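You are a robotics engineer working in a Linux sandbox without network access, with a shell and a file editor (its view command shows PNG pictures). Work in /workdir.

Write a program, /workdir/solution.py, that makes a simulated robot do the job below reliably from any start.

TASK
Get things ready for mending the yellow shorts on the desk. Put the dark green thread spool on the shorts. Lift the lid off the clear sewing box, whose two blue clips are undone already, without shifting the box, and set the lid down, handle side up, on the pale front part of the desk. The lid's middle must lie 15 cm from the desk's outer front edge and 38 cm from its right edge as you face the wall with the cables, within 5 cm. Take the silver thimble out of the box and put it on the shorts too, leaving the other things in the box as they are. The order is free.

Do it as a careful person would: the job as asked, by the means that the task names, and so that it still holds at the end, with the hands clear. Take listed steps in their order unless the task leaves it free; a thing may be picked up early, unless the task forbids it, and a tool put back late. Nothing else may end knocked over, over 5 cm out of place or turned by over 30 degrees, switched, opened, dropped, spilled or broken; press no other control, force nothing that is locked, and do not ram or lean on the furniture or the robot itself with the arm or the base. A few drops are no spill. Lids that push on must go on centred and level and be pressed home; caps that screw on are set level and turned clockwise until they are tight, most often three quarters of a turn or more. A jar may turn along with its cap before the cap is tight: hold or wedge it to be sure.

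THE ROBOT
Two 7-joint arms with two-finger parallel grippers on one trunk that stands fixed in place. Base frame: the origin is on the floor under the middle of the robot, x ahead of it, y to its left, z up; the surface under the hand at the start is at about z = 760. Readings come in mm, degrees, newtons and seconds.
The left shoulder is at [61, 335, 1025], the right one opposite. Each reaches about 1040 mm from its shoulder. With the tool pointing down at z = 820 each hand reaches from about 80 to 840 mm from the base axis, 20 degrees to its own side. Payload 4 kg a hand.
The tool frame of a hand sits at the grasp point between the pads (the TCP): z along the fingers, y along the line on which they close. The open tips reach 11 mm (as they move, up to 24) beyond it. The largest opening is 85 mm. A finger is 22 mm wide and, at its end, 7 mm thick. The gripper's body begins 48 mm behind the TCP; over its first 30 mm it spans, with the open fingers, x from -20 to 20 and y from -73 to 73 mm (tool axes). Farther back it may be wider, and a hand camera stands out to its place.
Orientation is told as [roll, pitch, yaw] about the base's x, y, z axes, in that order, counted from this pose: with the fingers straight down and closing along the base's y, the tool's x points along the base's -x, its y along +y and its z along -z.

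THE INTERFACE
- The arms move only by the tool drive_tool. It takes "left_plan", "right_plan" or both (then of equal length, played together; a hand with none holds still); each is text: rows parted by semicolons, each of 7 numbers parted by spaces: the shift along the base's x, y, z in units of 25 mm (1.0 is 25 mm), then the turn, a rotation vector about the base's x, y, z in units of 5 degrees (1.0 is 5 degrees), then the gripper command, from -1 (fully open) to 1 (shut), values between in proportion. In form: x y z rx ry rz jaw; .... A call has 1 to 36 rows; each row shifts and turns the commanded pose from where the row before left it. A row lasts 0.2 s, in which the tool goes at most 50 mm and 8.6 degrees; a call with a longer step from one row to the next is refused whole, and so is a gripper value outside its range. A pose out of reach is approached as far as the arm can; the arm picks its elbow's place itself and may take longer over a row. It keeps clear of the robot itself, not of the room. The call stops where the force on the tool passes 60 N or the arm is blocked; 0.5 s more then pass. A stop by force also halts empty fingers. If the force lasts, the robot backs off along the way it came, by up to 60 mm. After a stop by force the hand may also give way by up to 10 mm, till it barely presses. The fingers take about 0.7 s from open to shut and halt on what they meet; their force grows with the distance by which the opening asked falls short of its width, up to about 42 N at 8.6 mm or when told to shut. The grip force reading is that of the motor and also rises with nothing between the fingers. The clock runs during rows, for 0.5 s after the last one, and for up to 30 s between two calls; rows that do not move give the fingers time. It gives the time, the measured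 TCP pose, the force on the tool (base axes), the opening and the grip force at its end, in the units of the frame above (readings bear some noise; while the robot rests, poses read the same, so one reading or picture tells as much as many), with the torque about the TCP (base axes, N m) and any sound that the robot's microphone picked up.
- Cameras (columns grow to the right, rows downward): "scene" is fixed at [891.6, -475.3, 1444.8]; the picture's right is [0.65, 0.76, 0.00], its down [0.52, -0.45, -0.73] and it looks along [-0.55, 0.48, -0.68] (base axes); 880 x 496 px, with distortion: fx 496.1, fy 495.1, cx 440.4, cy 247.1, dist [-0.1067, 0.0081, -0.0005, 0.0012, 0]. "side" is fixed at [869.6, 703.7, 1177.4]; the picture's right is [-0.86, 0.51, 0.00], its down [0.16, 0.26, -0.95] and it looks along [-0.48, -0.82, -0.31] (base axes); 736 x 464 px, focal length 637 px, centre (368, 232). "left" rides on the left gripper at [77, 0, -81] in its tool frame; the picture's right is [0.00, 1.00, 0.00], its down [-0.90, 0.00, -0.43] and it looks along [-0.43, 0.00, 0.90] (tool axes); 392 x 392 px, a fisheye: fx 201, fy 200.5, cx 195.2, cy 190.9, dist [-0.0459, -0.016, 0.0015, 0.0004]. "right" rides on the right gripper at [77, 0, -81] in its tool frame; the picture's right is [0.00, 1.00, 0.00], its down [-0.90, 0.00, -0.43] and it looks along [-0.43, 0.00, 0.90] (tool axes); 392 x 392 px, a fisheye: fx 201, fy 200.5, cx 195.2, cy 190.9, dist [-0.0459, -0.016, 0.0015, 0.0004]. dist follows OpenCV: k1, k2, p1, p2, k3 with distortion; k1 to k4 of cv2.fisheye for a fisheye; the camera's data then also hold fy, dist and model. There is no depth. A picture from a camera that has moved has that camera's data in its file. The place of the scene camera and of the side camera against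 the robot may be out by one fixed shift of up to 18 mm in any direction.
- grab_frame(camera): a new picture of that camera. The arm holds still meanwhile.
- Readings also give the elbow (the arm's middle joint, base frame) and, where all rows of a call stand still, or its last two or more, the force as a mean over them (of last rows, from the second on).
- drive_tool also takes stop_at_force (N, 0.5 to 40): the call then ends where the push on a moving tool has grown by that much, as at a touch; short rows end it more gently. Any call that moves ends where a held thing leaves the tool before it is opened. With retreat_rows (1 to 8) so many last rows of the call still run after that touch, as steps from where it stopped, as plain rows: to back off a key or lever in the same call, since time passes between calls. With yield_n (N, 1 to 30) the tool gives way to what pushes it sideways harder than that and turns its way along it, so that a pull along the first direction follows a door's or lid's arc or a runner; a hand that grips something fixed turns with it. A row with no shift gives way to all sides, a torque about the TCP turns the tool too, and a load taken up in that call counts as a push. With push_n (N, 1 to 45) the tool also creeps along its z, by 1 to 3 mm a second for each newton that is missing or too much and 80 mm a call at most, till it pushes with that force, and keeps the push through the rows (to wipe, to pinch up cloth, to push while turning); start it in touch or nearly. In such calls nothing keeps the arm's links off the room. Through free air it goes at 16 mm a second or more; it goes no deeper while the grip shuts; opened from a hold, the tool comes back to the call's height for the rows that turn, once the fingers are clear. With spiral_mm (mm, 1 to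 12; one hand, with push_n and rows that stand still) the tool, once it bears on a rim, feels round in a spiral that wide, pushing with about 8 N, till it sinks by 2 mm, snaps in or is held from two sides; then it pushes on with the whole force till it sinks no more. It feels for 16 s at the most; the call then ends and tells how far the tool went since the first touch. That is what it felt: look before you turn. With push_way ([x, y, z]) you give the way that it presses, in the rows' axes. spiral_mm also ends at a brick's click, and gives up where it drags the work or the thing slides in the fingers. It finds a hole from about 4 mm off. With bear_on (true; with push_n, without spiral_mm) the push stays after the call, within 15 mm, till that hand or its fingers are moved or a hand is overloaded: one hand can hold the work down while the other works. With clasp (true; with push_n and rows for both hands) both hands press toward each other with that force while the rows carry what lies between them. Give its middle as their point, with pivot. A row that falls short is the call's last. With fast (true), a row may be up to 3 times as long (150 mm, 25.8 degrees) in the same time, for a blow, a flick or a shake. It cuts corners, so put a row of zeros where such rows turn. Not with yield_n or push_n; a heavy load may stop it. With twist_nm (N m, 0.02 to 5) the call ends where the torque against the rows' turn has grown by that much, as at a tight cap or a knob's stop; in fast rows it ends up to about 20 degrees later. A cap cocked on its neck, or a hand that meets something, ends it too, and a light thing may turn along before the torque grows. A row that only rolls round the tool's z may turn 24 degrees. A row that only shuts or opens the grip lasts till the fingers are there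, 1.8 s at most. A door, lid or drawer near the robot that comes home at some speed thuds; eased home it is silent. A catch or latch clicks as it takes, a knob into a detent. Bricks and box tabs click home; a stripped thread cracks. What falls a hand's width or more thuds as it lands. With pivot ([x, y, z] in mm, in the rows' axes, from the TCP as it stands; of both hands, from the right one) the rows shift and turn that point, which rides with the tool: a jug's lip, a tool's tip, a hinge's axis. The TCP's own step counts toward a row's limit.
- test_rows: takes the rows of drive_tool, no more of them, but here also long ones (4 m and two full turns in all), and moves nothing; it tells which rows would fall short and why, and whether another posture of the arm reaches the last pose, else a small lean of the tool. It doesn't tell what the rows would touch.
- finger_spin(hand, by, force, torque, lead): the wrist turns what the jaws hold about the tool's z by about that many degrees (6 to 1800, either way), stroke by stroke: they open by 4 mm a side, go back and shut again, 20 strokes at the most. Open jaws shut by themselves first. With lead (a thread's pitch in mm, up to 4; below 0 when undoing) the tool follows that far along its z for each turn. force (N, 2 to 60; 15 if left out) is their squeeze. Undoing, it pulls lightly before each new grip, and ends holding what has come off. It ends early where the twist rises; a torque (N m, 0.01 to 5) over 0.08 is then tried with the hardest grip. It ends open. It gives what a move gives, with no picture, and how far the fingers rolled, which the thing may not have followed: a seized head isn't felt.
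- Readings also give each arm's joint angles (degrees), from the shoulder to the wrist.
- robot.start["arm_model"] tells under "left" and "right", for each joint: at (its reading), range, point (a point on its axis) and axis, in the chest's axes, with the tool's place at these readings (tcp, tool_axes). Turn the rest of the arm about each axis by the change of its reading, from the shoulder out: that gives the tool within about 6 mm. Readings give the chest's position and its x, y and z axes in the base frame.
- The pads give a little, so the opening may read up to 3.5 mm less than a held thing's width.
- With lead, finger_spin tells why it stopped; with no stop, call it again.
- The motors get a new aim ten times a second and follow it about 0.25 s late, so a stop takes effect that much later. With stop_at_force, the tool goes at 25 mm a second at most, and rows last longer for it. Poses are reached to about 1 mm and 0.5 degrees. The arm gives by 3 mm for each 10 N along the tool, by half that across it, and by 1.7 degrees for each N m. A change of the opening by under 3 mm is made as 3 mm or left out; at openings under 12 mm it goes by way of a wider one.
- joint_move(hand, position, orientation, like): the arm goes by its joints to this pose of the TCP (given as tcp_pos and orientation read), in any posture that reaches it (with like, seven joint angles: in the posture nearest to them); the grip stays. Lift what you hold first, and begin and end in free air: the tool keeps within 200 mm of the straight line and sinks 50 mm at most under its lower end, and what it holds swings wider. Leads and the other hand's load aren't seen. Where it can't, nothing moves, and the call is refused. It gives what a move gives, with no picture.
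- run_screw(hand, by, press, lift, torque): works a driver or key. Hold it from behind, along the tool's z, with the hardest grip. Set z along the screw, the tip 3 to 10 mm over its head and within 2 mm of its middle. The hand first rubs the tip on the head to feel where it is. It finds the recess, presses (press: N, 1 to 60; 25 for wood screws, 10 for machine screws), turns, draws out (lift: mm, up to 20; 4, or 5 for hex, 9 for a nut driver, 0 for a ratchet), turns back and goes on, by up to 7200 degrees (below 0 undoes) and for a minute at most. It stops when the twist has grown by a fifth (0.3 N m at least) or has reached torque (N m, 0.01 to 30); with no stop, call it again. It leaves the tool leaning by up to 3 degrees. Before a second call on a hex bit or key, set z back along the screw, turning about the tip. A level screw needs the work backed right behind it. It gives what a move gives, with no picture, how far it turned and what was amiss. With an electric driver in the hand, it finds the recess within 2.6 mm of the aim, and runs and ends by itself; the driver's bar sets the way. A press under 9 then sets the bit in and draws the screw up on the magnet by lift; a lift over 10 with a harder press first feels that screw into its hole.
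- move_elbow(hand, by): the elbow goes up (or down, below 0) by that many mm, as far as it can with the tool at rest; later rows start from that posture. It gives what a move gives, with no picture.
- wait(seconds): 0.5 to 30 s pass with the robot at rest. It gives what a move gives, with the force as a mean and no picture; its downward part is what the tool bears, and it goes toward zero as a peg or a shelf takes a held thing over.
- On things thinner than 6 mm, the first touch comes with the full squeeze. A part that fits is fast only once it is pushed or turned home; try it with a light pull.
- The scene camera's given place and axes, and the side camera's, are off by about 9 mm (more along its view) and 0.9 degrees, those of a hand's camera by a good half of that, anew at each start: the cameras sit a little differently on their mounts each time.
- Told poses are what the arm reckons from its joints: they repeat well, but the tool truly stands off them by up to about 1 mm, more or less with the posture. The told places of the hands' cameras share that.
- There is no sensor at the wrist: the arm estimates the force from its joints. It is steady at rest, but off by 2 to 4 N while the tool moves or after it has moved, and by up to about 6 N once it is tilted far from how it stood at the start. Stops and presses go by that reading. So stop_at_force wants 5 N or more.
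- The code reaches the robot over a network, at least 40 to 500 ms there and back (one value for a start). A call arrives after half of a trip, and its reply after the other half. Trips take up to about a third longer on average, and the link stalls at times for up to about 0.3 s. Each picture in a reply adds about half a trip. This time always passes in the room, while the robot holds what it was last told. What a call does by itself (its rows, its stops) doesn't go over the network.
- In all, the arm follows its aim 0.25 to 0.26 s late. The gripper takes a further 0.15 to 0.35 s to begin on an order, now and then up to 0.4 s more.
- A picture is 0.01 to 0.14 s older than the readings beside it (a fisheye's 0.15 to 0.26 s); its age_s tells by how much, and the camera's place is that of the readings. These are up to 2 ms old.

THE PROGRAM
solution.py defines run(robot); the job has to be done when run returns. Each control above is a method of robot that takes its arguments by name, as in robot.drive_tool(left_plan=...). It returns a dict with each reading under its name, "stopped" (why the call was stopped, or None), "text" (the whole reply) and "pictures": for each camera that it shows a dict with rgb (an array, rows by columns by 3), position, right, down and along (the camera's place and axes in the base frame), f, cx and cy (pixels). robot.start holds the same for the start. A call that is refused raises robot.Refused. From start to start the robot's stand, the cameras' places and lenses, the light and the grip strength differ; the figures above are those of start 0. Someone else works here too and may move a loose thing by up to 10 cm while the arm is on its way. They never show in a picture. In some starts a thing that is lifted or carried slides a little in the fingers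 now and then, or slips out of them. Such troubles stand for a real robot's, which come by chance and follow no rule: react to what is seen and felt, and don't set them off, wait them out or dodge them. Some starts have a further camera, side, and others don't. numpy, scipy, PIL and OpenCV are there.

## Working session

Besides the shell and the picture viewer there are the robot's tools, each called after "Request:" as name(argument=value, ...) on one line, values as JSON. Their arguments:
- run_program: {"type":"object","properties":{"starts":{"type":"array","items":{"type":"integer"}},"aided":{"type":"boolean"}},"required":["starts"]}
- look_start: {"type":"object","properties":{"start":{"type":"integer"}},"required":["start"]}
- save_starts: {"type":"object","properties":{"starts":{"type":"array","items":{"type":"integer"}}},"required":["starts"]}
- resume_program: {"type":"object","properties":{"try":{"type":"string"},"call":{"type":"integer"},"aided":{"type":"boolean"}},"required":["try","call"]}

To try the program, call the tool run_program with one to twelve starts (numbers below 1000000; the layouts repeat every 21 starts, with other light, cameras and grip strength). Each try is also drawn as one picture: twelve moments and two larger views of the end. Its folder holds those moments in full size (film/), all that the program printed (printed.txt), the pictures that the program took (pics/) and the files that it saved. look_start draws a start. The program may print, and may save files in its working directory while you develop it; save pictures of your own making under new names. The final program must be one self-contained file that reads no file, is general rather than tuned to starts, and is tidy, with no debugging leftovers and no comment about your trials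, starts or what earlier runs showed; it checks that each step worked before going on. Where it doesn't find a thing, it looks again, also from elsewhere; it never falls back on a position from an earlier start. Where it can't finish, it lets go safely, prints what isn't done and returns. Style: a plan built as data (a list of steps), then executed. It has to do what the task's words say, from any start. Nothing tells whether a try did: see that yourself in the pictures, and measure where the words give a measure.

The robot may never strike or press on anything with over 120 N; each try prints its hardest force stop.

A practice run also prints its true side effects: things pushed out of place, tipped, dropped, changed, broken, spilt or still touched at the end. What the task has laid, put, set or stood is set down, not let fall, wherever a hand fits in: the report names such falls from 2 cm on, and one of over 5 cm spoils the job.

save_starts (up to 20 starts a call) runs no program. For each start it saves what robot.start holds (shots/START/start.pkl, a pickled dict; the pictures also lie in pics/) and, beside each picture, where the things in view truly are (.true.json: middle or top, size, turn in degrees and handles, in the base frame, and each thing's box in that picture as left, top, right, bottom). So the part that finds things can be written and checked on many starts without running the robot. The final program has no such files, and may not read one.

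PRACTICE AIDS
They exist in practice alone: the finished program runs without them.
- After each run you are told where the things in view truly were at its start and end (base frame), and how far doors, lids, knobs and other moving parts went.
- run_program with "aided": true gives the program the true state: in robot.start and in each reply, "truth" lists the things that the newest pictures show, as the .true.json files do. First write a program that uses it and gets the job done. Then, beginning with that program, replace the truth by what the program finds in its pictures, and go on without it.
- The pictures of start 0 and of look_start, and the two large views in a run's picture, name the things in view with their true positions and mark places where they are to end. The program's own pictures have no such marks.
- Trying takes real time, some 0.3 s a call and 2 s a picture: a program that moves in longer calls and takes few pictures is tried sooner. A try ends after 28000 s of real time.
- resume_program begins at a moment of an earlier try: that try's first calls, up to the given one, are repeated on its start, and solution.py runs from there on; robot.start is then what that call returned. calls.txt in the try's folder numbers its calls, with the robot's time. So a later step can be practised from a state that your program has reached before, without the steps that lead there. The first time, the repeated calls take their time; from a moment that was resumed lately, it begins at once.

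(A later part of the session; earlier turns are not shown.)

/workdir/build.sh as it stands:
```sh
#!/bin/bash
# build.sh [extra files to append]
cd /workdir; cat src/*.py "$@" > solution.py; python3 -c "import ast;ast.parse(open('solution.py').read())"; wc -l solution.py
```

Request:
run_program(starts=[101,102,103,104,105,106,107,108,109,110,111,112])

```text
start 101: the program ran to its end; ended at 353 s after 162 calls; force stops 0; side effects: none; picture: runs/016_start101/film.png
truly, at the start (base frame, mm): thread spool middle [753.0, -68.0, 772.0], turned -16.0 degrees; pair of shorts middle [617.0, 104.0, 766.0], its own corners [[539.0, 237.0, 761.0], [525.0, 241.0, 761.0], [555.0, -121.0, 762.0], [505.0, 2.0, 762.0]], 56% lying open; sewing box lid middle [370.0, 200.0, 847.0], turned 0.0 degrees; desk top top [648.0, 124.0, 760.0], turned -90.0 degrees; thimble middle [418.0, 130.0, 775.0], turned 0.0 degrees; sewing box handle middle [370.0, 228.0, 853.0], turned to -0.0 degrees (shut 0.0, open 180.0); sewing box front latch middle [370.0, 343.0, 823.0], turned to 100.0 degrees (shut 0.0, open 100.0); sewing box middle [370.0, 200.0, 802.0], turned 0.0 degrees; sewing box rear latch middle [370.0, 57.0, 823.0], turned to 100.0 degrees (shut 0.0, open 100.0); thread spool middle [400.0, 266.0, 773.0], turned 0.0 degrees; thread spool middle [428.0, 266.0, 773.0], turned 0.0 degrees; marking chalk middle [409.0, 194.0, 767.0], turned 20.0 degrees; thread spool middle [372.0, 266.0, 773.0], turned 0.0 degrees; needle case lid middle [345.0, 145.0, 778.0], turned 0.0 degrees; thread spool middle [344.0, 266.0, 773.0], turned 0.0 degrees; needle case middle [345.0, 145.0, 770.0], turned 0.0 degrees
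truly, at the end (base frame, mm): thread spool middle [593.0, 54.0, 775.0], turned -14.0 degrees; pair of shorts middle [618.0, 104.0, 766.0], its own corners [[539.0, 237.0, 761.0], [525.0, 241.0, 761.0], [555.0, -121.0, 762.0], [505.0, 2.0, 762.0]], 56% lying open; sewing box lid middle [344.0, -119.0, 770.0], turned -1.0 degrees; desk top top [648.0, 124.0, 760.0], turned -90.0 degrees; thimble middle [612.0, 135.0, 774.0], turned 24.0 degrees; sewing box front latch middle [370.0, 343.0, 823.0], turned to 100.0 degrees (shut 0.0, open 100.0); thread spool middle [428.0, 266.0, 773.0], turned 0.0 degrees; thread spool middle [400.0, 266.0, 773.0], turned 0.0 degrees; thread spool middle [372.0, 266.0, 773.0], turned 0.0 degrees; power bank middle [611.0, -365.0, 772.0], turned -101.0 degrees; thread spool middle [344.0, 266.0, 773.0], turned 0.0 degrees; wrist strap middle [526.0, -280.0, 762.0]; thread spool middle [316.0, 266.0, 773.0], turned 0.0 degrees; charging cable plug middle [575.0, -298.0, 763.0], turned -54.0 degrees; sewing box middle [370.0, 200.0, 802.0], turned 0.0 degrees; handwritten list middle [645.0, 627.0, 760.0], its own corners [[517.0, 641.0, 760.0], [588.0, 512.0, 760.0], [772.0, 612.0, 760.0], [701.0, 742.0, 760.0]], 100% lying open
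truly, parts that move: sewing box handle turns from 0 (shut) to 180 (open) degrees: -0 at the start, -0 to 23.4 on the way, -0 at the end; sewing box front latch turns from 0 (shut) to 100 (open) degrees: 100 at the start, 100 to 100 on the way, 100 at the end; sewing box rear latch turns from 0 (shut) to 100 (open) degrees: 100 at the start, 99.8 to 100 on the way, 99.8 at the end
While seeing to it that the lid lies at its place on the desk: the lid has slipped out of the fingers.
Done: the hands are clear.
Done: the hands' cameras are calibrated.
Done: the desk's edges are measured.
Done: the green spool lies on the shorts.
Done: the lid lies at its place on the desk.
Done: the thimble is on the shorts.

start 102: the program ran to its end; ended at 302 s after 130 calls; force stops 0; side effects: none; picture: runs/016_start102/film.png
truly, at the start (base frame, mm): thread spool middle [803.0, -118.0, 772.0], turned -16.0 degrees; pair of shorts middle [667.0, 54.0, 766.0], its own corners [[589.0, 187.0, 761.0], [575.0, 191.0, 761.0], [605.0, -171.0, 762.0], [555.0, -47.0, 762.0]], 56% lying open; sewing box lid middle [420.0, 150.0, 847.0], turned 0.0 degrees; desk top top [697.0, 74.0, 760.0], turned -90.0 degrees; thimble middle [468.0, 80.0, 775.0], turned 0.0 degrees; sewing box handle middle [420.0, 178.0, 853.0], turned to -0.0 degrees (shut 0.0, open 180.0); sewing box front latch middle [420.0, 293.0, 823.0], turned to 100.0 degrees (shut 0.0, open 100.0); sewing box middle [420.0, 150.0, 802.0], turned 0.0 degrees; thread spool middle [421.0, 216.0, 773.0], turned 0.0 degrees; thread spool middle [393.0, 216.0, 773.0], turned 0.0 degrees; thread spool middle [449.0, 216.0, 773.0], turned 0.0 degrees; thread spool middle [365.0, 216.0, 773.0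], turned 0.0 degrees; thread spool middle [477.0, 216.0, 773.0], turned 0.0 degrees; needle case lid middle [395.0, 95.0, 778.0], turned 0.0 degrees; sewing box rear latch middle [420.0, 7.0, 823.0], turned to 100.0 degrees (shut 0.0, open 100.0); marking chalk middle [459.0, 144.0, 767.0], turned 20.0 degrees
truly, at the end (base frame, mm): thread spool middle [646.0, 29.0, 775.0], turned -9.0 degrees; pair of shorts middle [667.0, 54.0, 765.0], its own corners [[589.0, 187.0, 761.0], [575.0, 191.0, 761.0], [605.0, -171.0, 762.0], [555.0, -47.0, 762.0]], 56% lying open; sewing box lid middle [398.0, -168.0, 770.0], turned -1.0 degrees; desk top top [697.0, 74.0, 760.0], turned -90.0 degrees; thimble middle [659.0, 113.0, 777.0], turned 3.0 degrees; sewing box front latch middle [420.0, 293.0, 823.0], turned to 100.0 degrees (shut 0.0, open 100.0); wrist strap middle [576.0, -330.0, 762.0]; power bank middle [661.0, -415.0, 772.0], turned -101.0 degrees; charging cable plug middle [625.0, -348.0, 763.0], turned -54.0 degrees; thread spool middle [421.0, 216.0, 773.0], turned 0.0 degrees; thread spool middle [449.0, 216.0, 773.0], turned 0.0 degrees; thread spool middle [393.0, 216.0, 773.0], turned 0.0 degrees; thread spool middle [477.0, 216.0, 773.0], turned 0.0 degrees; thread spool middle [365.0, 216.0, 773.0], turned 0.0 degrees; handwritten list middle [694.0, 577.0, 760.0], its own corners [[567.0, 592.0, 760.0], [638.0, 462.0, 760.0], [822.0, 563.0, 760.0], [751.0, 692.0, 760.0]], 100% lying open; sewing box middle [420.0, 150.0, 802.0], turned 0.0 degrees
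truly, parts that move: sewing box handle turns from 0 (shut) to 180 (open) degrees: -0 at the start, -0 to 0.6 on the way, -0 at the end; sewing box front latch turns from 0 (shut) to 100 (open) degrees: 100 at the start, 100 to 100 on the way, 100 at the end; sewing box rear latch turns from 0 (shut) to 100 (open) degrees: 100 at the start, 100 to 100 on the way, 100 at the end; adapter switch slides from 0 (shut) to 2 (open) mm: -0 at the start, -0 to -0 on the way, -0 at the end
Done: the hands are clear.
Done: the hands' cameras are calibrated.
Done: the desk's edges are measured.
Done: the green spool lies on the shorts.
Done: the lid lies at its place on the desk.
Done: the thimble is on the shorts.

start 103: the program ran to its end; ended at 317 s after 132 calls; force stops 0; side effects: none; picture: runs/016_start103/film.png
truly, at the start (base frame, mm): thread spool middle [753.0, -68.0, 772.0], turned -16.0 degrees; pair of shorts middle [617.0, 104.0, 766.0], its own corners [[539.0, 237.0, 761.0], [525.0, 241.0, 761.0], [555.0, -121.0, 762.0], [505.0, 3.0, 762.0]], 56% lying open; sewing box lid middle [370.0, 200.0, 847.0], turned 0.0 degrees; desk top top [647.0, 124.0, 760.0], turned -90.0 degrees; thimble middle [418.0, 130.0, 775.0], turned 0.0 degrees; sewing box handle middle [370.0, 228.0, 853.0], turned to -0.0 degrees (shut 0.0, open 180.0); sewing box front latch middle [370.0, 343.0, 823.0], turned to 100.0 degrees (shut 0.0, open 100.0); thread spool middle [427.0, 266.0, 773.0], turned 0.0 degrees; thread spool middle [399.0, 266.0, 773.0], turned 0.0 degrees; thread spool middle [371.0, 266.0, 773.0], turned 0.0 degrees; sewing box middle [370.0, 200.0, 802.0], turned 0.0 degrees; thread spool middle [343.0, 266.0, 773.0],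 turned 0.0 degrees; marking chalk middle [409.0, 194.0, 767.0], turned 20.0 degrees; thread spool middle [315.0, 266.0, 773.0], turned 0.0 degrees; needle case lid middle [345.0, 145.0, 778.0], turned 0.0 degrees; sewing box rear latch middle [370.0, 57.0, 823.0], turned to 100.0 degrees (shut 0.0, open 100.0)
truly, at the end (base frame, mm): thread spool middle [608.0, 62.0, 776.0], turned 161.0 degrees; pair of shorts middle [617.0, 104.0, 765.0], its own corners [[539.0, 237.0, 761.0], [525.0, 241.0, 761.0], [555.0, -121.0, 762.0], [505.0, 3.0, 762.0]], 56% lying open; sewing box lid middle [337.0, -117.0, 770.0], turned -2.0 degrees; desk top top [647.0, 124.0, 760.0], turned -90.0 degrees; thimble middle [611.0, 148.0, 776.0], turned 33.0 degrees; sewing box front latch middle [370.0, 343.0, 823.0], turned to 100.0 degrees (shut 0.0, open 100.0); thread spool middle [427.0, 266.0, 773.0], turned 0.0 degrees; thread spool middle [399.0, 266.0, 773.0], turned 0.0 degrees; power bank middle [611.0, -365.0, 772.0], turned -101.0 degrees; thread spool middle [371.0, 266.0, 773.0], turned 0.0 degrees; thread spool middle [343.0, 266.0, 773.0], turned 0.0 degrees; wrist strap middle [526.0, -280.0, 762.0]; thread spool middle [315.0, 266.0, 773.0], turned 0.0 degrees; charging cable plug middle [575.0, -298.0, 763.0], turned -54.0 degrees; sewing box middle [370.0, 200.0, 802.0], turned 0.0 degrees; handwritten list middle [644.0, 627.0, 760.0], its own corners [[517.0, 642.0, 760.0], [588.0, 512.0, 760.0], [772.0, 613.0, 760.0], [701.0, 742.0, 760.0]], 100% lying open
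truly, parts that move: sewing box handle turns from 0 (shut) to 180 (open) degrees: -0 at the start, -0 to 5 on the way, -0 at the end; sewing box front latch turns from 0 (shut) to 100 (open) degrees: 100 at the start, 100 to 100 on the way, 100 at the end; sewing box rear latch turns from 0 (shut) to 100 (open) degrees: 100 at the start, 100 to 100 on the way, 100 at the end; adapter switch slides from 0 (shut) to 2 (open) mm: -0 at the start, -0 to -0 on the way, -0 at the end
Done: the hands are clear.
Done: the hands' cameras are calibrated.
Done: the desk's edges are measured.
Done: the green spool lies on the shorts.
Done: the lid lies at its place on the desk.
Done: the thimble is on the shorts.

start 104: the program ran to its end; ended at 266 s after 132 calls; force stops 0; side effects: none; picture: runs/016_start104/film.png
truly, at the start (base frame, mm): thread spool middle [803.0, -118.0, 772.0], turned -16.0 degrees; pair of shorts middle [667.0, 54.0, 766.0], its own corners [[589.0, 187.0, 761.0], [575.0, 191.0, 761.0], [605.0, -171.0, 762.0], [555.0, -48.0, 762.0]], 56% lying open; sewing box lid middle [420.0, 150.0, 847.0], turned 0.0 degrees; desk top top [698.0, 74.0, 760.0], turned -90.0 degrees; thimble middle [468.0, 80.0, 775.0], turned 0.0 degrees; sewing box handle middle [420.0, 178.0, 853.0], turned to -0.0 degrees (shut 0.0, open 180.0); sewing box rear latch middle [420.0, 7.0, 823.0], turned to 100.0 degrees (shut 0.0, open 100.0); sewing box front latch middle [420.0, 293.0, 823.0], turned to 100.0 degrees (shut 0.0, open 100.0); sewing box middle [420.0, 150.0, 802.0], turned 0.0 degrees; thread spool middle [422.0, 216.0, 773.0], turned 0.0 degrees; thread spool middle [450.0, 216.0, 773.0], turned 0.0 degrees; thread spool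 middle [394.0, 216.0, 773.0], turned 0.0 degrees; needle case lid middle [395.0, 95.0, 778.0], turned 0.0 degrees; thread spool middle [478.0, 216.0, 773.0], turned 0.0 degrees; thread spool middle [366.0, 216.0, 773.0], turned 0.0 degrees; marking chalk middle [459.0, 144.0, 767.0], turned 20.0 degrees
truly, at the end (base frame, mm): thread spool middle [645.0, 3.0, 775.0], turned 0.0 degrees; pair of shorts middle [667.0, 54.0, 765.0], its own corners [[589.0, 187.0, 761.0], [575.0, 191.0, 761.0], [605.0, -171.0, 762.0], [555.0, -48.0, 762.0]], 56% lying open; sewing box lid middle [396.0, -174.0, 770.0], turned -1.0 degrees; desk top top [698.0, 74.0, 760.0], turned -90.0 degrees; thimble middle [661.0, 87.0, 775.0], turned 16.0 degrees; sewing box front latch middle [420.0, 293.0, 823.0], turned to 100.0 degrees (shut 0.0, open 100.0); wrist strap middle [576.0, -330.0, 762.0]; power bank middle [661.0, -415.0, 772.0], turned -101.0 degrees; charging cable plug middle [625.0, -348.0, 763.0], turned -54.0 degrees; thread spool middle [422.0, 216.0, 773.0], turned 0.0 degrees; thread spool middle [450.0, 216.0, 773.0], turned 0.0 degrees; thread spool middle [394.0, 216.0, 773.0], turned 0.0 degrees; thread spool middle [478.0, 216.0, 773.0], turned 0.0 degrees; thread spool middle [366.0, 216.0, 773.0], turned 0.0 degrees; handwritten list middle [695.0, 577.0, 760.0], its own corners [[567.0, 591.0, 760.0], [638.0, 462.0, 760.0], [822.0, 562.0, 760.0], [751.0, 692.0, 760.0]], 100% lying open; sewing box middle [420.0, 150.0, 802.0], turned 0.0 degrees
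truly, parts that move: sewing box handle turns from 0 (shut) to 180 (open) degrees: -0 at the start, -0 to 0.5 on the way, -0 at the end; sewing box rear latch turns from 0 (shut) to 100 (open) degrees: 100 at the start, 100 to 100 on the way, 100 at the end; sewing box front latch turns from 0 (shut) to 100 (open) degrees: 100 at the start, 100 to 100 on the way, 100 at the end; adapter switch slides from 0 (shut) to 2 (open) mm: -0 at the start, -0 to -0 on the way, -0 at the end
Done: the hands are clear.
Done: the hands' cameras are calibrated.
Done: the desk's edges are measured.
Done: the green spool lies on the shorts.
Done: the lid lies at its place on the desk.
Done: the thimble is on the shorts.

start 105: the program ran to its end; ended at 317 s after 131 calls; force stops 0; side effects: none; picture: runs/016_start105/film.png
truly, at the start (base frame, mm): thread spool middle [753.0, -118.0, 772.0], turned -16.0 degrees; pair of shorts middle [617.0, 54.0, 766.0], its own corners [[539.0, 187.0, 761.0], [525.0, 191.0, 761.0], [555.0, -171.0, 762.0], [505.0, -48.0, 762.0]], 56% lying open; sewing box lid middle [370.0, 150.0, 847.0], turned 0.0 degrees; desk top top [648.0, 74.0, 760.0], turned -90.0 degrees; thimble middle [418.0, 80.0, 775.0], turned 0.0 degrees; sewing box handle middle [370.0, 178.0, 853.0], turned to -0.0 degrees (shut 0.0, open 180.0); wrist strap middle [526.0, -330.0, 762.0]; sewing box front latch middle [370.0, 293.0, 823.0], turned to 100.0 degrees (shut 0.0, open 100.0); sewing thread middle [535.0, -168.0, 760.0]; charging cable plug middle [575.0, -348.0, 763.0], turned -54.0 degrees; sewing box middle [370.0, 150.0, 802.0], turned 0.0 degrees; sewing box rear latch middle [370.0, 7.0, 823.0], turned to 100.0 degrees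 (shut 0.0, open 100.0); thread spool middle [428.0, 216.0, 773.0], turned 0.0 degrees; thread spool middle [400.0, 216.0, 773.0], turned 0.0 degrees; thread spool middle [372.0, 216.0, 773.0], turned 0.0 degrees; marking chalk middle [409.0, 144.0, 767.0], turned 20.0 degrees
truly, at the end (base frame, mm): thread spool middle [593.0, 26.0, 775.0], turned -17.0 degrees; pair of shorts middle [617.0, 54.0, 765.0], its own corners [[539.0, 187.0, 761.0], [525.0, 191.0, 761.0], [555.0, -171.0, 762.0], [505.0, -48.0, 762.0]], 56% lying open; sewing box lid middle [341.0, -167.0, 770.0], turned -1.0 degrees; desk top top [648.0, 74.0, 760.0], turned -90.0 degrees; thimble middle [609.0, 107.0, 776.0], turned 18.0 degrees; sewing box front latch middle [370.0, 293.0, 823.0], turned to 100.0 degrees (shut 0.0, open 100.0); wrist strap middle [526.0, -330.0, 762.0]; power bank middle [611.0, -415.0, 772.0], turned -101.0 degrees; charging cable plug middle [575.0, -348.0, 763.0], turned -54.0 degrees; thread spool middle [428.0, 216.0, 773.0], turned 0.0 degrees; thread spool middle [400.0, 216.0, 773.0], turned 0.0 degrees; handwritten list middle [645.0, 577.0, 760.0], its own corners [[517.0, 591.0, 760.0], [588.0, 462.0, 760.0], [772.0, 562.0, 760.0], [701.0, 692.0, 760.0]], 100% lying open; thread spool middle [372.0, 216.0, 773.0], turned 0.0 degrees; thread spool middle [344.0, 216.0, 773.0], turned 0.0 degrees; thread spool middle [316.0, 216.0, 773.0], turned 0.0 degrees; charging cable middle [715.0, -409.0, 773.0]
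truly, parts that move: sewing box handle turns from 0 (shut) to 180 (open) degrees: -0 at the start, -0 to 0.8 on the way, -0 at the end; sewing box front latch turns from 0 (shut) to 100 (open) degrees: 100 at the start, 100 to 100 on the way, 100 at the end; sewing box rear latch turns from 0 (shut) to 100 (open) degrees: 100 at the start, 100 to 100 on the way, 100 at the end; adapter switch slides from 0 (shut) to 2 (open) mm: -0 at the start, -0 to -0 on the way, -0 at the end
Done: the hands are clear.
Done: the hands' cameras are calibrated.
Done: the desk's edges are measured.
Done: the green spool lies on the shorts.
Done: the lid lies at its place on the desk.
Done: the thimble is on the shorts.

start 106: the program ran to its end; ended at 275 s after 132 calls; force stops 0; side effects: none; picture: runs/016_start106/film.png
truly, at the start (base frame, mm): thread spool middle [903.0, -68.0, 772.0], turned -16.0 degrees; pair of shorts middle [767.0, 104.0, 766.0], its own corners [[689.0, 237.0, 761.0], [675.0, 241.0, 761.0], [705.0, -121.0, 762.0], [655.0, 2.0, 762.0]], 56% lying open; sewing box lid middle [520.0, 200.0, 847.0], turned 0.0 degrees; desk top top [798.0, 124.0, 760.0], turned -90.0 degrees; thimble middle [568.0, 130.0, 775.0], turned 0.0 degrees; sewing box handle middle [520.0, 228.0, 853.0], turned to -0.0 degrees (shut 0.0, open 180.0); sewing box rear latch middle [520.0, 57.0, 823.0], turned to 100.0 degrees (shut 0.0, open 100.0); sewing box front latch middle [520.0, 343.0, 823.0], turned to 100.0 degrees (shut 0.0, open 100.0); sewing box middle [520.0, 200.0, 802.0], turned 0.0 degrees; thread spool middle [466.0, 266.0, 773.0], turned 0.0 degrees; thread spool middle [494.0, 266.0, 773.0], turned 0.0 degrees; needle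 case lid middle [495.0, 145.0, 778.0], turned 0.0 degrees; thread spool middle [522.0, 266.0, 773.0], turned 0.0 degrees; needle case middle [495.0, 145.0, 770.0], turned 0.0 degrees; sewing thread middle [685.0, -118.0, 760.0]; thread spool middle [550.0, 266.0, 773.0], turned 0.0 degrees
truly, at the end (base frame, mm): thread spool middle [741.0, 68.0, 775.0], turned -22.0 degrees; pair of shorts middle [767.0, 104.0, 765.0], its own corners [[689.0, 237.0, 761.0], [675.0, 241.0, 761.0], [705.0, -121.0, 762.0], [655.0, 2.0, 762.0]], 56% lying open; sewing box lid middle [493.0, -120.0, 770.0], turned -2.0 degrees; desk top top [798.0, 124.0, 760.0], turned -90.0 degrees; thimble middle [762.0, 150.0, 776.0], turned 9.0 degrees; sewing box front latch middle [520.0, 343.0, 823.0], turned to 100.0 degrees (shut 0.0, open 100.0); thread spool middle [465.0, 266.0, 774.0], turned 0.0 degrees; thread spool middle [493.0, 266.0, 774.0], turned 0.0 degrees; thread spool middle [521.0, 266.0, 774.0], turned 0.0 degrees; thread spool middle [549.0, 266.0, 774.0], turned 0.0 degrees; thread spool middle [577.0, 266.0, 774.0], turned 0.0 degrees; sewing box middle [519.0, 200.0, 802.0], turned 0.0 degrees; marking chalk middle [559.0, 194.0, 767.0], turned 20.0 degrees; wrist strap middle [676.0, -280.0, 762.0]; needle case lid middle [494.0, 145.0, 778.0], turned 0.0 degrees
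truly, parts that move: sewing box handle turns from 0 (shut) to 180 (open) degrees: -0 at the start, -0 to 0.9 on the way, -0 at the end; sewing box rear latch turns from 0 (shut) to 100 (open) degrees: 100 at the start, 100 to 100 on the way, 100 at the end; sewing box front latch turns from 0 (shut) to 100 (open) degrees: 100 at the start, 100 to 100 on the way, 100 at the end; adapter switch slides from 0 (shut) to 2 (open) mm: -0 at the start, -0 to -0 on the way, -0 at the end
Done: the hands are clear.
Done: the hands' cameras are calibrated.
Done: the desk's edges are measured.
Done: the green spool lies on the shorts.
Done: the lid lies at its place on the desk.
Done: the thimble is on the shorts.

start 107: the program ran to its end; ended at 267 s after 130 calls; force stops 0; side effects: none; picture: runs/016_start107/film.png
truly, at the start (base frame, mm): thread spool middle [903.0, -118.0, 772.0], turned -16.0 degrees; pair of shorts middle [767.0, 54.0, 766.0], its own corners [[689.0, 187.0, 761.0], [675.0, 191.0, 761.0], [705.0, -171.0, 762.0], [655.0, -48.0, 762.0]], 56% lying open; sewing box lid middle [520.0, 150.0, 847.0], turned 0.0 degrees; desk top top [798.0, 74.0, 760.0], turned -90.0 degrees; thimble middle [568.0, 80.0, 775.0], turned 0.0 degrees; sewing box handle middle [520.0, 178.0, 853.0], turned to -0.0 degrees (shut 0.0, open 180.0); sewing box front latch middle [520.0, 293.0, 823.0], turned to 100.0 degrees (shut 0.0, open 100.0); sewing box middle [520.0, 150.0, 802.0], turned 0.0 degrees; thread spool middle [494.0, 216.0, 773.0], turned 0.0 degrees; thread spool middle [522.0, 216.0, 773.0], turned 0.0 degrees; thread spool middle [466.0, 216.0, 773.0], turned 0.0 degrees; thread spool middle [550.0, 216.0, 773.0],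 turned 0.0 degrees; thread spool middle [578.0, 216.0, 773.0], turned 0.0 degrees; needle case lid middle [495.0, 95.0, 778.0], turned 0.0 degrees; marking chalk middle [559.0, 144.0, 767.0], turned 20.0 degrees; sewing box rear latch middle [520.0, 7.0, 823.0], turned to 100.0 degrees (shut 0.0, open 100.0)
truly, at the end (base frame, mm): thread spool middle [745.0, 32.0, 775.0], turned 8.0 degrees; pair of shorts middle [767.0, 54.0, 765.0], its own corners [[689.0, 187.0, 761.0], [675.0, 191.0, 761.0], [705.0, -171.0, 762.0], [655.0, -48.0, 762.0]], 56% lying open; sewing box lid middle [497.0, -168.0, 770.0], turned -1.0 degrees; desk top top [798.0, 74.0, 760.0], turned -90.0 degrees; thimble middle [758.0, 115.0, 777.0], turned 5.0 degrees; sewing box front latch middle [520.0, 293.0, 823.0], turned to 100.0 degrees (shut 0.0, open 100.0); thread spool middle [466.0, 216.0, 773.0], turned 0.0 degrees; thread spool middle [494.0, 216.0, 773.0], turned 0.0 degrees; thread spool middle [522.0, 216.0, 773.0], turned 0.0 degrees; thread spool middle [550.0, 216.0, 773.0], turned 0.0 degrees; thread spool middle [578.0, 216.0, 773.0], turned 0.0 degrees; wrist strap middle [676.0, -330.0, 762.0]; sewing box middle [520.0, 150.0, 802.0], turned 0.0 degrees
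truly, parts that move: sewing box handle turns from 0 (shut) to 180 (open) degrees: -0 at the start, -0 to 0.4 on the way, -0 at the end; sewing box front latch turns from 0 (shut) to 100 (open) degrees: 100 at the start, 100 to 100 on the way, 100 at the end; sewing box rear latch turns from 0 (shut) to 100 (open) degrees: 100 at the start, 100 to 100 on the way, 100 at the end
Done: the hands are clear.
Done: the hands' cameras are calibrated.
Done: the desk's edges are measured.
Done: the green spool lies on the shorts.
Done: the lid lies at its place on the desk.
Done: the thimble is on the shorts.

start 108: the program ran to its end; ended at 265 s after 129 calls; force stops 0; side effects: none; picture: runs/016_start108/film.png
truly, at the start (base frame, mm): thread spool middle [853.0, -18.0, 772.0], turned -16.0 degrees; pair of shorts middle [717.0, 154.0, 766.0], its own corners [[639.0, 287.0, 761.0], [625.0, 291.0, 761.0], [655.0, -71.0, 762.0], [605.0, 52.0, 762.0]], 56% lying open; sewing box lid middle [470.0, 250.0, 847.0], turned 0.0 degrees; desk top top [748.0, 174.0, 760.0], turned -90.0 degrees; thimble middle [518.0, 180.0, 775.0], turned 0.0 degrees; sewing box handle middle [470.0, 278.0, 853.0], turned to -0.0 degrees (shut 0.0, open 180.0); sewing box rear latch middle [470.0, 107.0, 823.0], turned to 100.0 degrees (shut 0.0, open 100.0); sewing box middle [470.0, 250.0, 802.0], turned 0.0 degrees; sewing box front latch middle [470.0, 393.0, 823.0], turned to 100.0 degrees (shut 0.0, open 100.0); needle case lid middle [445.0, 195.0, 778.0], turned 0.0 degrees; marking chalk middle [509.0, 244.0, 767.0], turned 20.0 degrees; thread spool middle [472.0, 316.0, 773.0], turned 0.0 degrees; thread spool middle [500.0, 316.0, 773.0],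 turned 0.0 degrees; thread spool middle [444.0, 316.0, 773.0], turned 0.0 degrees; thread spool middle [528.0, 316.0, 773.0], turned 0.0 degrees; needle case middle [445.0, 195.0, 770.0], turned 0.0 degrees
truly, at the end (base frame, mm): thread spool middle [706.0, 102.0, 776.0], turned 158.0 degrees; pair of shorts middle [718.0, 154.0, 765.0], its own corners [[639.0, 287.0, 761.0], [625.0, 291.0, 761.0], [655.0, -71.0, 762.0], [605.0, 52.0, 762.0]], 56% lying open; sewing box lid middle [448.0, -68.0, 770.0], turned -1.0 degrees; desk top top [748.0, 174.0, 760.0], turned -90.0 degrees; thimble middle [712.0, 188.0, 775.0], turned 8.0 degrees; sewing box front latch middle [470.0, 392.0, 823.0], turned to 100.0 degrees (shut 0.0, open 100.0); thread spool middle [416.0, 315.0, 773.0], turned 0.0 degrees; thread spool middle [444.0, 315.0, 773.0], turned 0.0 degrees; thread spool middle [472.0, 315.0, 773.0], turned 0.0 degrees; thread spool middle [500.0, 315.0, 773.0], turned 0.0 degrees; thread spool middle [528.0, 315.0, 773.0], turned 0.0 degrees; sewing box middle [470.0, 249.0, 802.0], turned 0.0 degrees; marking chalk middle [509.0, 244.0, 767.0], turned 20.0 degrees; needle case lid middle [445.0, 194.0, 778.0], turned 0.0 degrees; needle case middle [445.0, 194.0, 770.0], turned 0.0 degrees; wrist strap middle [626.0, -230.0, 762.0]
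truly, parts that move: sewing box handle turns from 0 (shut) to 180 (open) degrees: -0 at the start, -0 to 0.1 on the way, -0 at the end; sewing box rear latch turns from 0 (shut) to 100 (open) degrees: 100 at the start, 100 to 100 on the way, 100 at the end; sewing box front latch turns from 0 (shut) to 100 (open) degrees: 100 at the start, 100 to 100 on the way, 100 at the end; adapter switch slides from 0 (shut) to 2 (open) mm: -0 at the start, -0 to -0 on the way, -0 at the end
Done: the hands are clear.
Done: the hands' cameras are calibrated.
Done: the desk's edges are measured.
Done: the green spool lies on the shorts.
Done: the lid lies at its place on the desk.
Done: the thimble is on the shorts.

start 109: the program ran to its end; ended at 287 s after 135 calls; force stops 0; side effects: none; picture: runs/016_start109/film.png
truly, at the start (base frame, mm): thread spool middle [853.0, -118.0, 772.0], turned -16.0 degrees; pair of shorts middle [717.0, 54.0, 766.0], its own corners [[639.0, 187.0, 761.0], [625.0, 191.0, 761.0], [655.0, -171.0, 762.0], [605.0, -48.0, 762.0]], 56% lying open; sewing box lid middle [470.0, 150.0, 847.0], turned 0.0 degrees; desk top top [748.0, 74.0, 760.0], turned -90.0 degrees; thimble middle [518.0, 80.0, 775.0], turned 0.0 degrees; sewing box handle middle [470.0, 178.0, 853.0], turned to -0.0 degrees (shut 0.0, open 180.0); sewing box front latch middle [470.0, 293.0, 823.0], turned to 100.0 degrees (shut 0.0, open 100.0); sewing box middle [470.0, 150.0, 802.0], turned 0.0 degrees; thread spool middle [416.0, 216.0, 773.0], turned 0.0 degrees; thread spool middle [444.0, 216.0, 773.0], turned 0.0 degrees; thread spool middle [472.0, 216.0, 773.0], turned 0.0 degrees; sewing box rear latch middle [470.0, 7.0,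 823.0], turned to 100.0 degrees (shut 0.0, open 100.0); thread spool middle [500.0, 216.0, 773.0], turned 0.0 degrees; needle case lid middle [445.0, 95.0, 778.0], turned 0.0 degrees; thread spool middle [528.0, 216.0, 773.0], turned 0.0 degrees; needle case middle [445.0, 95.0, 770.0], turned 0.0 degrees
truly, at the end (base frame, mm): thread spool middle [692.0, -2.0, 775.0], turned -3.0 degrees; pair of shorts middle [717.0, 54.0, 766.0], its own corners [[639.0, 187.0, 761.0], [625.0, 191.0, 761.0], [655.0, -171.0, 762.0], [605.0, -48.0, 762.0]], 56% lying open; sewing box lid middle [446.0, -168.0, 770.0], turned -1.0 degrees; desk top top [748.0, 74.0, 760.0], turned -90.0 degrees; thimble middle [711.0, 83.0, 775.0], turned 13.0 degrees; sewing box front latch middle [470.0, 292.0, 823.0], turned to 100.0 degrees (shut 0.0, open 100.0); wrist strap middle [626.0, -330.0, 762.0]; thread spool middle [416.0, 215.0, 774.0], turned 0.0 degrees; thread spool middle [444.0, 215.0, 774.0], turned 0.0 degrees; thread spool middle [472.0, 215.0, 774.0], turned 0.0 degrees; thread spool middle [500.0, 215.0, 774.0], turned 0.0 degrees; thread spool middle [528.0, 215.0, 774.0], turned 0.0 degrees; charging cable plug middle [675.0, -348.0, 763.0], turned -54.0 degrees; power bank middle [711.0, -415.0, 772.0], turned -101.0 degrees; sewing box middle [470.0, 149.0, 802.0], turned 0.0 degrees; sewing box handle middle [447.0, -140.0, 776.0], turned to -0.0 degrees (shut 0.0, open 180.0)
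truly, parts that move: sewing box handle turns from 0 (shut) to 180 (open) degrees: -0 at the start, -0 to 10 on the way, -0 at the end; sewing box front latch turns from 0 (shut) to 100 (open) degrees: 100 at the start, 100 to 100 on the way, 100 at the end; sewing box rear latch turns from 0 (shut) to 100 (open) degrees: 100 at the start, 100 to 100 on the way, 100 at the end
Done: the hands are clear.
Done: the hands' cameras are calibrated.
Done: the desk's edges are measured.
Done: the green spool lies on the shorts.
Done: the lid lies at its place on the desk.
Done: the thimble is on the shorts.

start 110: the program ran to its end; ended at 284 s after 134 calls; force stops 0; side effects: none; picture: runs/016_start110/film.png
truly, at the start (base frame, mm): thread spool middle [753.0, -68.0, 772.0], turned -16.0 degrees; pair of shorts middle [617.0, 104.0, 766.0], its own corners [[539.0, 237.0, 761.0], [525.0, 241.0, 761.0], [555.0, -121.0, 762.0], [505.0, 2.0, 762.0]], 56% lying open; sewing box lid middle [370.0, 200.0, 847.0], turned 0.0 degrees; desk top top [648.0, 124.0, 760.0], turned -90.0 degrees; thimble middle [418.0, 130.0, 775.0], turned 0.0 degrees; sewing box handle middle [370.0, 228.0, 853.0], turned to -0.0 degrees (shut 0.0, open 180.0); thread spool middle [428.0, 266.0, 773.0], turned 0.0 degrees; sewing box front latch middle [370.0, 343.0, 823.0], turned to 100.0 degrees (shut 0.0, open 100.0); sewing box middle [370.0, 200.0, 802.0], turned 0.0 degrees; marking chalk middle [409.0, 194.0, 767.0], turned 20.0 degrees; thread spool middle [400.0, 266.0, 773.0], turned 0.0 degrees; sewing box rear latch middle [370.0, 57.0, 823.0], turned to 100.0 degrees (shut 0.0, open 100.0); thread spool middle [372.0, 266.0, 773.0], turned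 0.0 degrees; needle case lid middle [345.0, 145.0, 778.0], turned 0.0 degrees; thread spool middle [344.0, 266.0, 773.0], turned 0.0 degrees; needle case middle [345.0, 145.0, 770.0], turned 0.0 degrees
truly, at the end (base frame, mm): thread spool middle [606.0, 66.0, 776.0], turned 162.0 degrees; pair of shorts middle [618.0, 104.0, 765.0], its own corners [[539.0, 237.0, 761.0], [525.0, 241.0, 761.0], [555.0, -121.0, 762.0], [505.0, 2.0, 762.0]], 56% lying open; sewing box lid middle [344.0, -124.0, 770.0], turned -1.0 degrees; desk top top [648.0, 124.0, 760.0], turned -90.0 degrees; thimble middle [611.0, 151.0, 776.0], turned 33.0 degrees; sewing box front latch middle [370.0, 343.0, 823.0], turned to 100.0 degrees (shut 0.0, open 100.0); thread spool middle [428.0, 266.0, 773.0], turned 0.0 degrees; thread spool middle [400.0, 266.0, 773.0], turned 0.0 degrees; thread spool middle [372.0, 266.0, 773.0], turned 0.0 degrees; power bank middle [611.0, -365.0, 772.0], turned -101.0 degrees; thread spool middle [344.0, 266.0, 773.0], turned 0.0 degrees; wrist strap middle [526.0, -280.0, 762.0]; thread spool middle [316.0, 266.0, 773.0], turned 0.0 degrees; charging cable plug middle [575.0, -298.0, 763.0], turned -54.0 degrees; sewing box middle [370.0, 200.0, 802.0], turned 0.0 degrees; handwritten list middle [645.0, 627.0, 760.0], its own corners [[517.0, 641.0, 760.0], [588.0, 512.0, 760.0], [772.0, 612.0, 760.0], [701.0, 742.0, 760.0]], 100% lying open
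truly, parts that move: sewing box handle turns from 0 (shut) to 180 (open) degrees: -0 at the start, -0 to 0.6 on the way, -0 at the end; sewing box front latch turns from 0 (shut) to 100 (open) degrees: 100 at the start, 100 to 100 on the way, 100 at the end; sewing box rear latch turns from 0 (shut) to 100 (open) degrees: 100 at the start, 100 to 100 on the way, 100 at the end
Done: the hands are clear.
Done: the hands' cameras are calibrated.
Done: the desk's edges are measured.
Done: the green spool lies on the shorts.
Done: the lid lies at its place on the desk.
Done: the thimble is on the shorts.

start 111: the program ran to its end; ended at 275 s after 132 calls; force stops 0; side effects: none; picture: runs/016_start111/film.png
truly, at the start (base frame, mm): thread spool middle [803.0, -118.0, 772.0], turned -16.0 degrees; pair of shorts middle [667.0, 54.0, 766.0], its own corners [[589.0, 187.0, 761.0], [575.0, 191.0, 761.0], [605.0, -171.0, 762.0], [555.0, -48.0, 762.0]], 56% lying open; sewing box lid middle [420.0, 150.0, 847.0], turned 0.0 degrees; desk top top [698.0, 74.0, 760.0], turned -90.0 degrees; thimble middle [468.0, 80.0, 775.0], turned 0.0 degrees; sewing box handle middle [420.0, 178.0, 853.0], turned to -0.0 degrees (shut 0.0, open 180.0); sewing box front latch middle [420.0, 293.0, 823.0], turned to 100.0 degrees (shut 0.0, open 100.0); thread spool middle [478.0, 216.0, 773.0], turned 0.0 degrees; thread spool middle [450.0, 216.0, 773.0], turned 0.0 degrees; thread spool middle [422.0, 216.0, 773.0], turned 0.0 degrees; sewing box middle [420.0, 150.0, 802.0], turned 0.0 degrees; thread spool middle [394.0, 216.0, 773.0], turned 0.0 degrees; thread spool middle [366.0, 216.0, 773.0], turned 0.0 degrees; marking chalk middle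 [459.0, 144.0, 767.0], turned 20.0 degrees; needle case lid middle [395.0, 95.0, 778.0], turned 0.0 degrees; sewing box rear latch middle [420.0, 7.0, 823.0], turned to 100.0 degrees (shut 0.0, open 100.0)
truly, at the end (base frame, mm): thread spool middle [645.0, 7.0, 775.0], turned -11.0 degrees; pair of shorts middle [667.0, 54.0, 765.0], its own corners [[589.0, 187.0, 761.0], [575.0, 191.0, 761.0], [605.0, -171.0, 762.0], [555.0, -48.0, 762.0]], 56% lying open; sewing box lid middle [395.0, -171.0, 770.0], turned -1.0 degrees; desk top top [698.0, 74.0, 760.0], turned -90.0 degrees; thimble middle [660.0, 91.0, 775.0], turned 17.0 degrees; sewing box front latch middle [420.0, 293.0, 823.0], turned to 100.0 degrees (shut 0.0, open 100.0); wrist strap middle [576.0, -330.0, 762.0]; power bank middle [661.0, -415.0, 772.0], turned -101.0 degrees; charging cable plug middle [625.0, -348.0, 763.0], turned -54.0 degrees; thread spool middle [422.0, 216.0, 773.0], turned 0.0 degrees; thread spool middle [450.0, 216.0, 773.0], turned 0.0 degrees; thread spool middle [394.0, 216.0, 773.0], turned 0.0 degrees; thread spool middle [478.0, 216.0, 773.0], turned 0.0 degrees; thread spool middle [366.0, 216.0, 773.0], turned 0.0 degrees; handwritten list middle [695.0, 577.0, 760.0], its own corners [[567.0, 591.0, 760.0], [638.0, 462.0, 760.0], [822.0, 562.0, 760.0], [751.0, 692.0, 760.0]], 100% lying open; sewing box middle [420.0, 150.0, 802.0], turned 0.0 degrees
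truly, parts that move: sewing box handle turns from 0 (shut) to 180 (open) degrees: -0 at the start, -0 to 0.5 on the way, -0 at the end; sewing box front latch turns from 0 (shut) to 100 (open) degrees: 100 at the start, 100 to 100 on the way, 100 at the end; sewing box rear latch turns from 0 (shut) to 100 (open) degrees: 100 at the start, 100 to 100 on the way, 100 at the end
Done: the hands are clear.
Done: the hands' cameras are calibrated.
Done: the desk's edges are measured.
Done: the green spool lies on the shorts.
Done: the lid lies at its place on the desk.
Done: the thimble is on the shorts.

start 112: the program ran to its end; ended at 318 s after 153 calls; force stops 0; side effects: none; picture: runs/016_start112/film.png
truly, at the start (base frame, mm): thread spool middle [753.0, -118.0, 772.0], turned -16.0 degrees; pair of shorts middle [617.0, 54.0, 766.0], its own corners [[539.0, 187.0, 761.0], [525.0, 191.0, 761.0], [555.0, -171.0, 762.0], [505.0, -48.0, 762.0]], 56% lying open; sewing box lid middle [370.0, 150.0, 847.0], turned 0.0 degrees; desk top top [648.0, 74.0, 760.0], turned -90.0 degrees; thimble middle [418.0, 80.0, 775.0], turned 0.0 degrees; sewing box handle middle [370.0, 178.0, 853.0], turned to -0.0 degrees (shut 0.0, open 180.0); sewing box front latch middle [370.0, 293.0, 823.0], turned to 100.0 degrees (shut 0.0, open 100.0); sewing box rear latch middle [370.0, 7.0, 823.0], turned to 100.0 degrees (shut 0.0, open 100.0); sewing thread middle [535.0, -168.0, 760.0]; sewing box middle [370.0, 150.0, 802.0], turned 0.0 degrees; thread spool middle [400.0, 216.0, 773.0], turned 0.0 degrees; thread spool middle [428.0, 216.0, 773.0], turned 0.0 degrees; thread spool middle [372.0, 216.0, 773.0], turned 0.0 degrees; thread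 spool middle [344.0, 216.0, 773.0], turned 0.0 degrees; thread spool middle [316.0, 216.0, 773.0], turned 0.0 degrees; wrist strap middle [526.0, -330.0, 762.0]
truly, at the end (base frame, mm): thread spool middle [591.0, 20.0, 775.0], turned -18.0 degrees; pair of shorts middle [618.0, 57.0, 765.0], its own corners [[540.0, 190.0, 761.0], [527.0, 196.0, 761.0], [554.0, -166.0, 762.0], [505.0, -44.0, 762.0]], 57% lying open; sewing box lid middle [338.0, -168.0, 770.0], turned 0.0 degrees; desk top top [648.0, 74.0, 760.0], turned -90.0 degrees; thimble middle [613.0, 103.0, 776.0], turned 14.0 degrees; sewing box front latch middle [370.0, 293.0, 823.0], turned to 100.0 degrees (shut 0.0, open 100.0); wrist strap middle [526.0, -330.0, 762.0]; power bank middle [611.0, -415.0, 772.0], turned -101.0 degrees; charging cable plug middle [575.0, -348.0, 763.0], turned -54.0 degrees; thread spool middle [427.0, 216.0, 774.0], turned 0.0 degrees; thread spool middle [399.0, 216.0, 774.0], turned 0.0 degrees; handwritten list middle [645.0, 577.0, 760.0], its own corners [[517.0, 591.0, 760.0], [588.0, 462.0, 760.0], [772.0, 562.0, 760.0], [701.0, 692.0, 760.0]], 100% lying open; thread spool middle [371.0, 216.0, 774.0], turned 0.0 degrees; thread spool middle [343.0, 216.0, 774.0], turned 0.0 degrees; thread spool middle [315.0, 216.0, 774.0], turned 0.0 degrees; charging cable middle [715.0, -409.0, 773.0]
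truly, parts that move: sewing box handle turns from 0 (shut) to 180 (open) degrees: -0 at the start, -0 to 0.7 on the way, -0 at the end; sewing box front latch turns from 0 (shut) to 100 (open) degrees: 100 at the start, 100 to 100 on the way, 100 at the end; sewing box rear latch turns from 0 (shut) to 100 (open) degrees: 100 at the start, 100 to 100 on the way, 100 at the end; adapter switch slides from 0 (shut) to 2 (open) mm: -0 at the start, -0 to -0 on the way, -0 at the end
While seeing to it that the lid lies at its place on the desk: the lid has slipped out of the fingers.
Done: the hands are clear.
Done: the hands' cameras are calibrated.
Done: the desk's edges are measured.
Done: the green spool lies on the shorts.
Done: the lid lies at its place on the desk.
Done: the thimble is on the shorts.
```

```bash
cd /workdir; ls runs/016_start101 runs/016_start101/film; sed -n 58,78p runs/016_start101/calls.txt | cut -c1-260; echo; sed -n 58,78p runs/016_start112/calls.txt | cut -c1-260
```

```text
runs/016_start101:
calls.txt
film
film.png
pics
printed.txt
solution.py

runs/016_start101/film:
00_0s.png
01_24s.png
02_51s.png
03_69s.png
04_87s.png
05_104s.png
06_136s.png
07_168s.png
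08_200s.png
09_241s.png
10_306s.png
11_353s.png
58 128.8 s drive_tool
59 128.9 s grab_frame
60 134.7 s drive_tool
61 135.8 s joint_move
62 138.8 s drive_tool
63 139.0 s grab_frame
64 141.0 s drive_tool
65 144.1 s drive_tool
66 145.3 s drive_tool
67 146.8 s drive_tool
68 148.9 s drive_tool
69 151.0 s drive_tool
70 155.5 s drive_tool
71 156.8 s drive_tool
72 158.3 s drive_tool
73 159.4 s drive_tool
74 162.4 s drive_tool
75 162.6 s grab_frame
76 167.6 s drive_tool
77 167.8 s grab_frame
78 171.4 s drive_tool

58 123.8 s drive_tool
59 123.9 s grab_frame
60 125.8 s drive_tool
61 128.7 s drive_tool
62 129.7 s drive_tool
63 130.9 s drive_tool
64 132.9 s drive_tool
65 134.9 s drive_tool
66 139.3 s drive_tool
67 141.1 s drive_tool
68 142.3 s drive_tool
69 143.5 s drive_tool
70 146.3 s drive_tool
71 146.4 s grab_frame
72 151.2 s drive_tool
73 151.3 s grab_frame
74 154.8 s drive_tool
75 154.9 s grab_frame
76 158.4 s drive_tool
77 158.5 s grab_frame
78 163.2 s drive_tool
```

View /workdir/runs/016_start101/film.png

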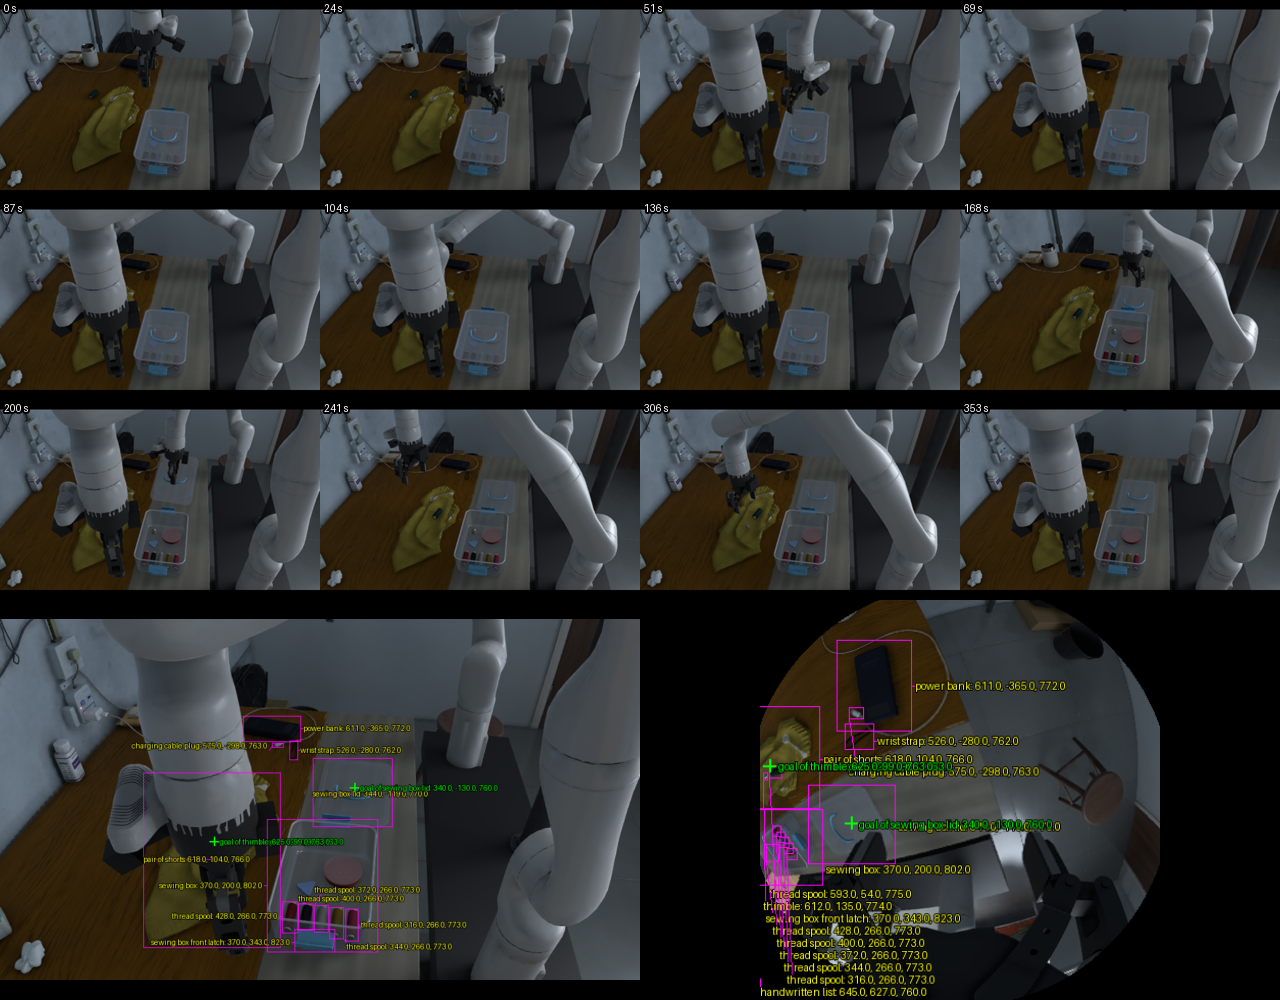

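```bash
cd /workdir; ./build.sh devtail.py
```

```text
1196 solution.py
```

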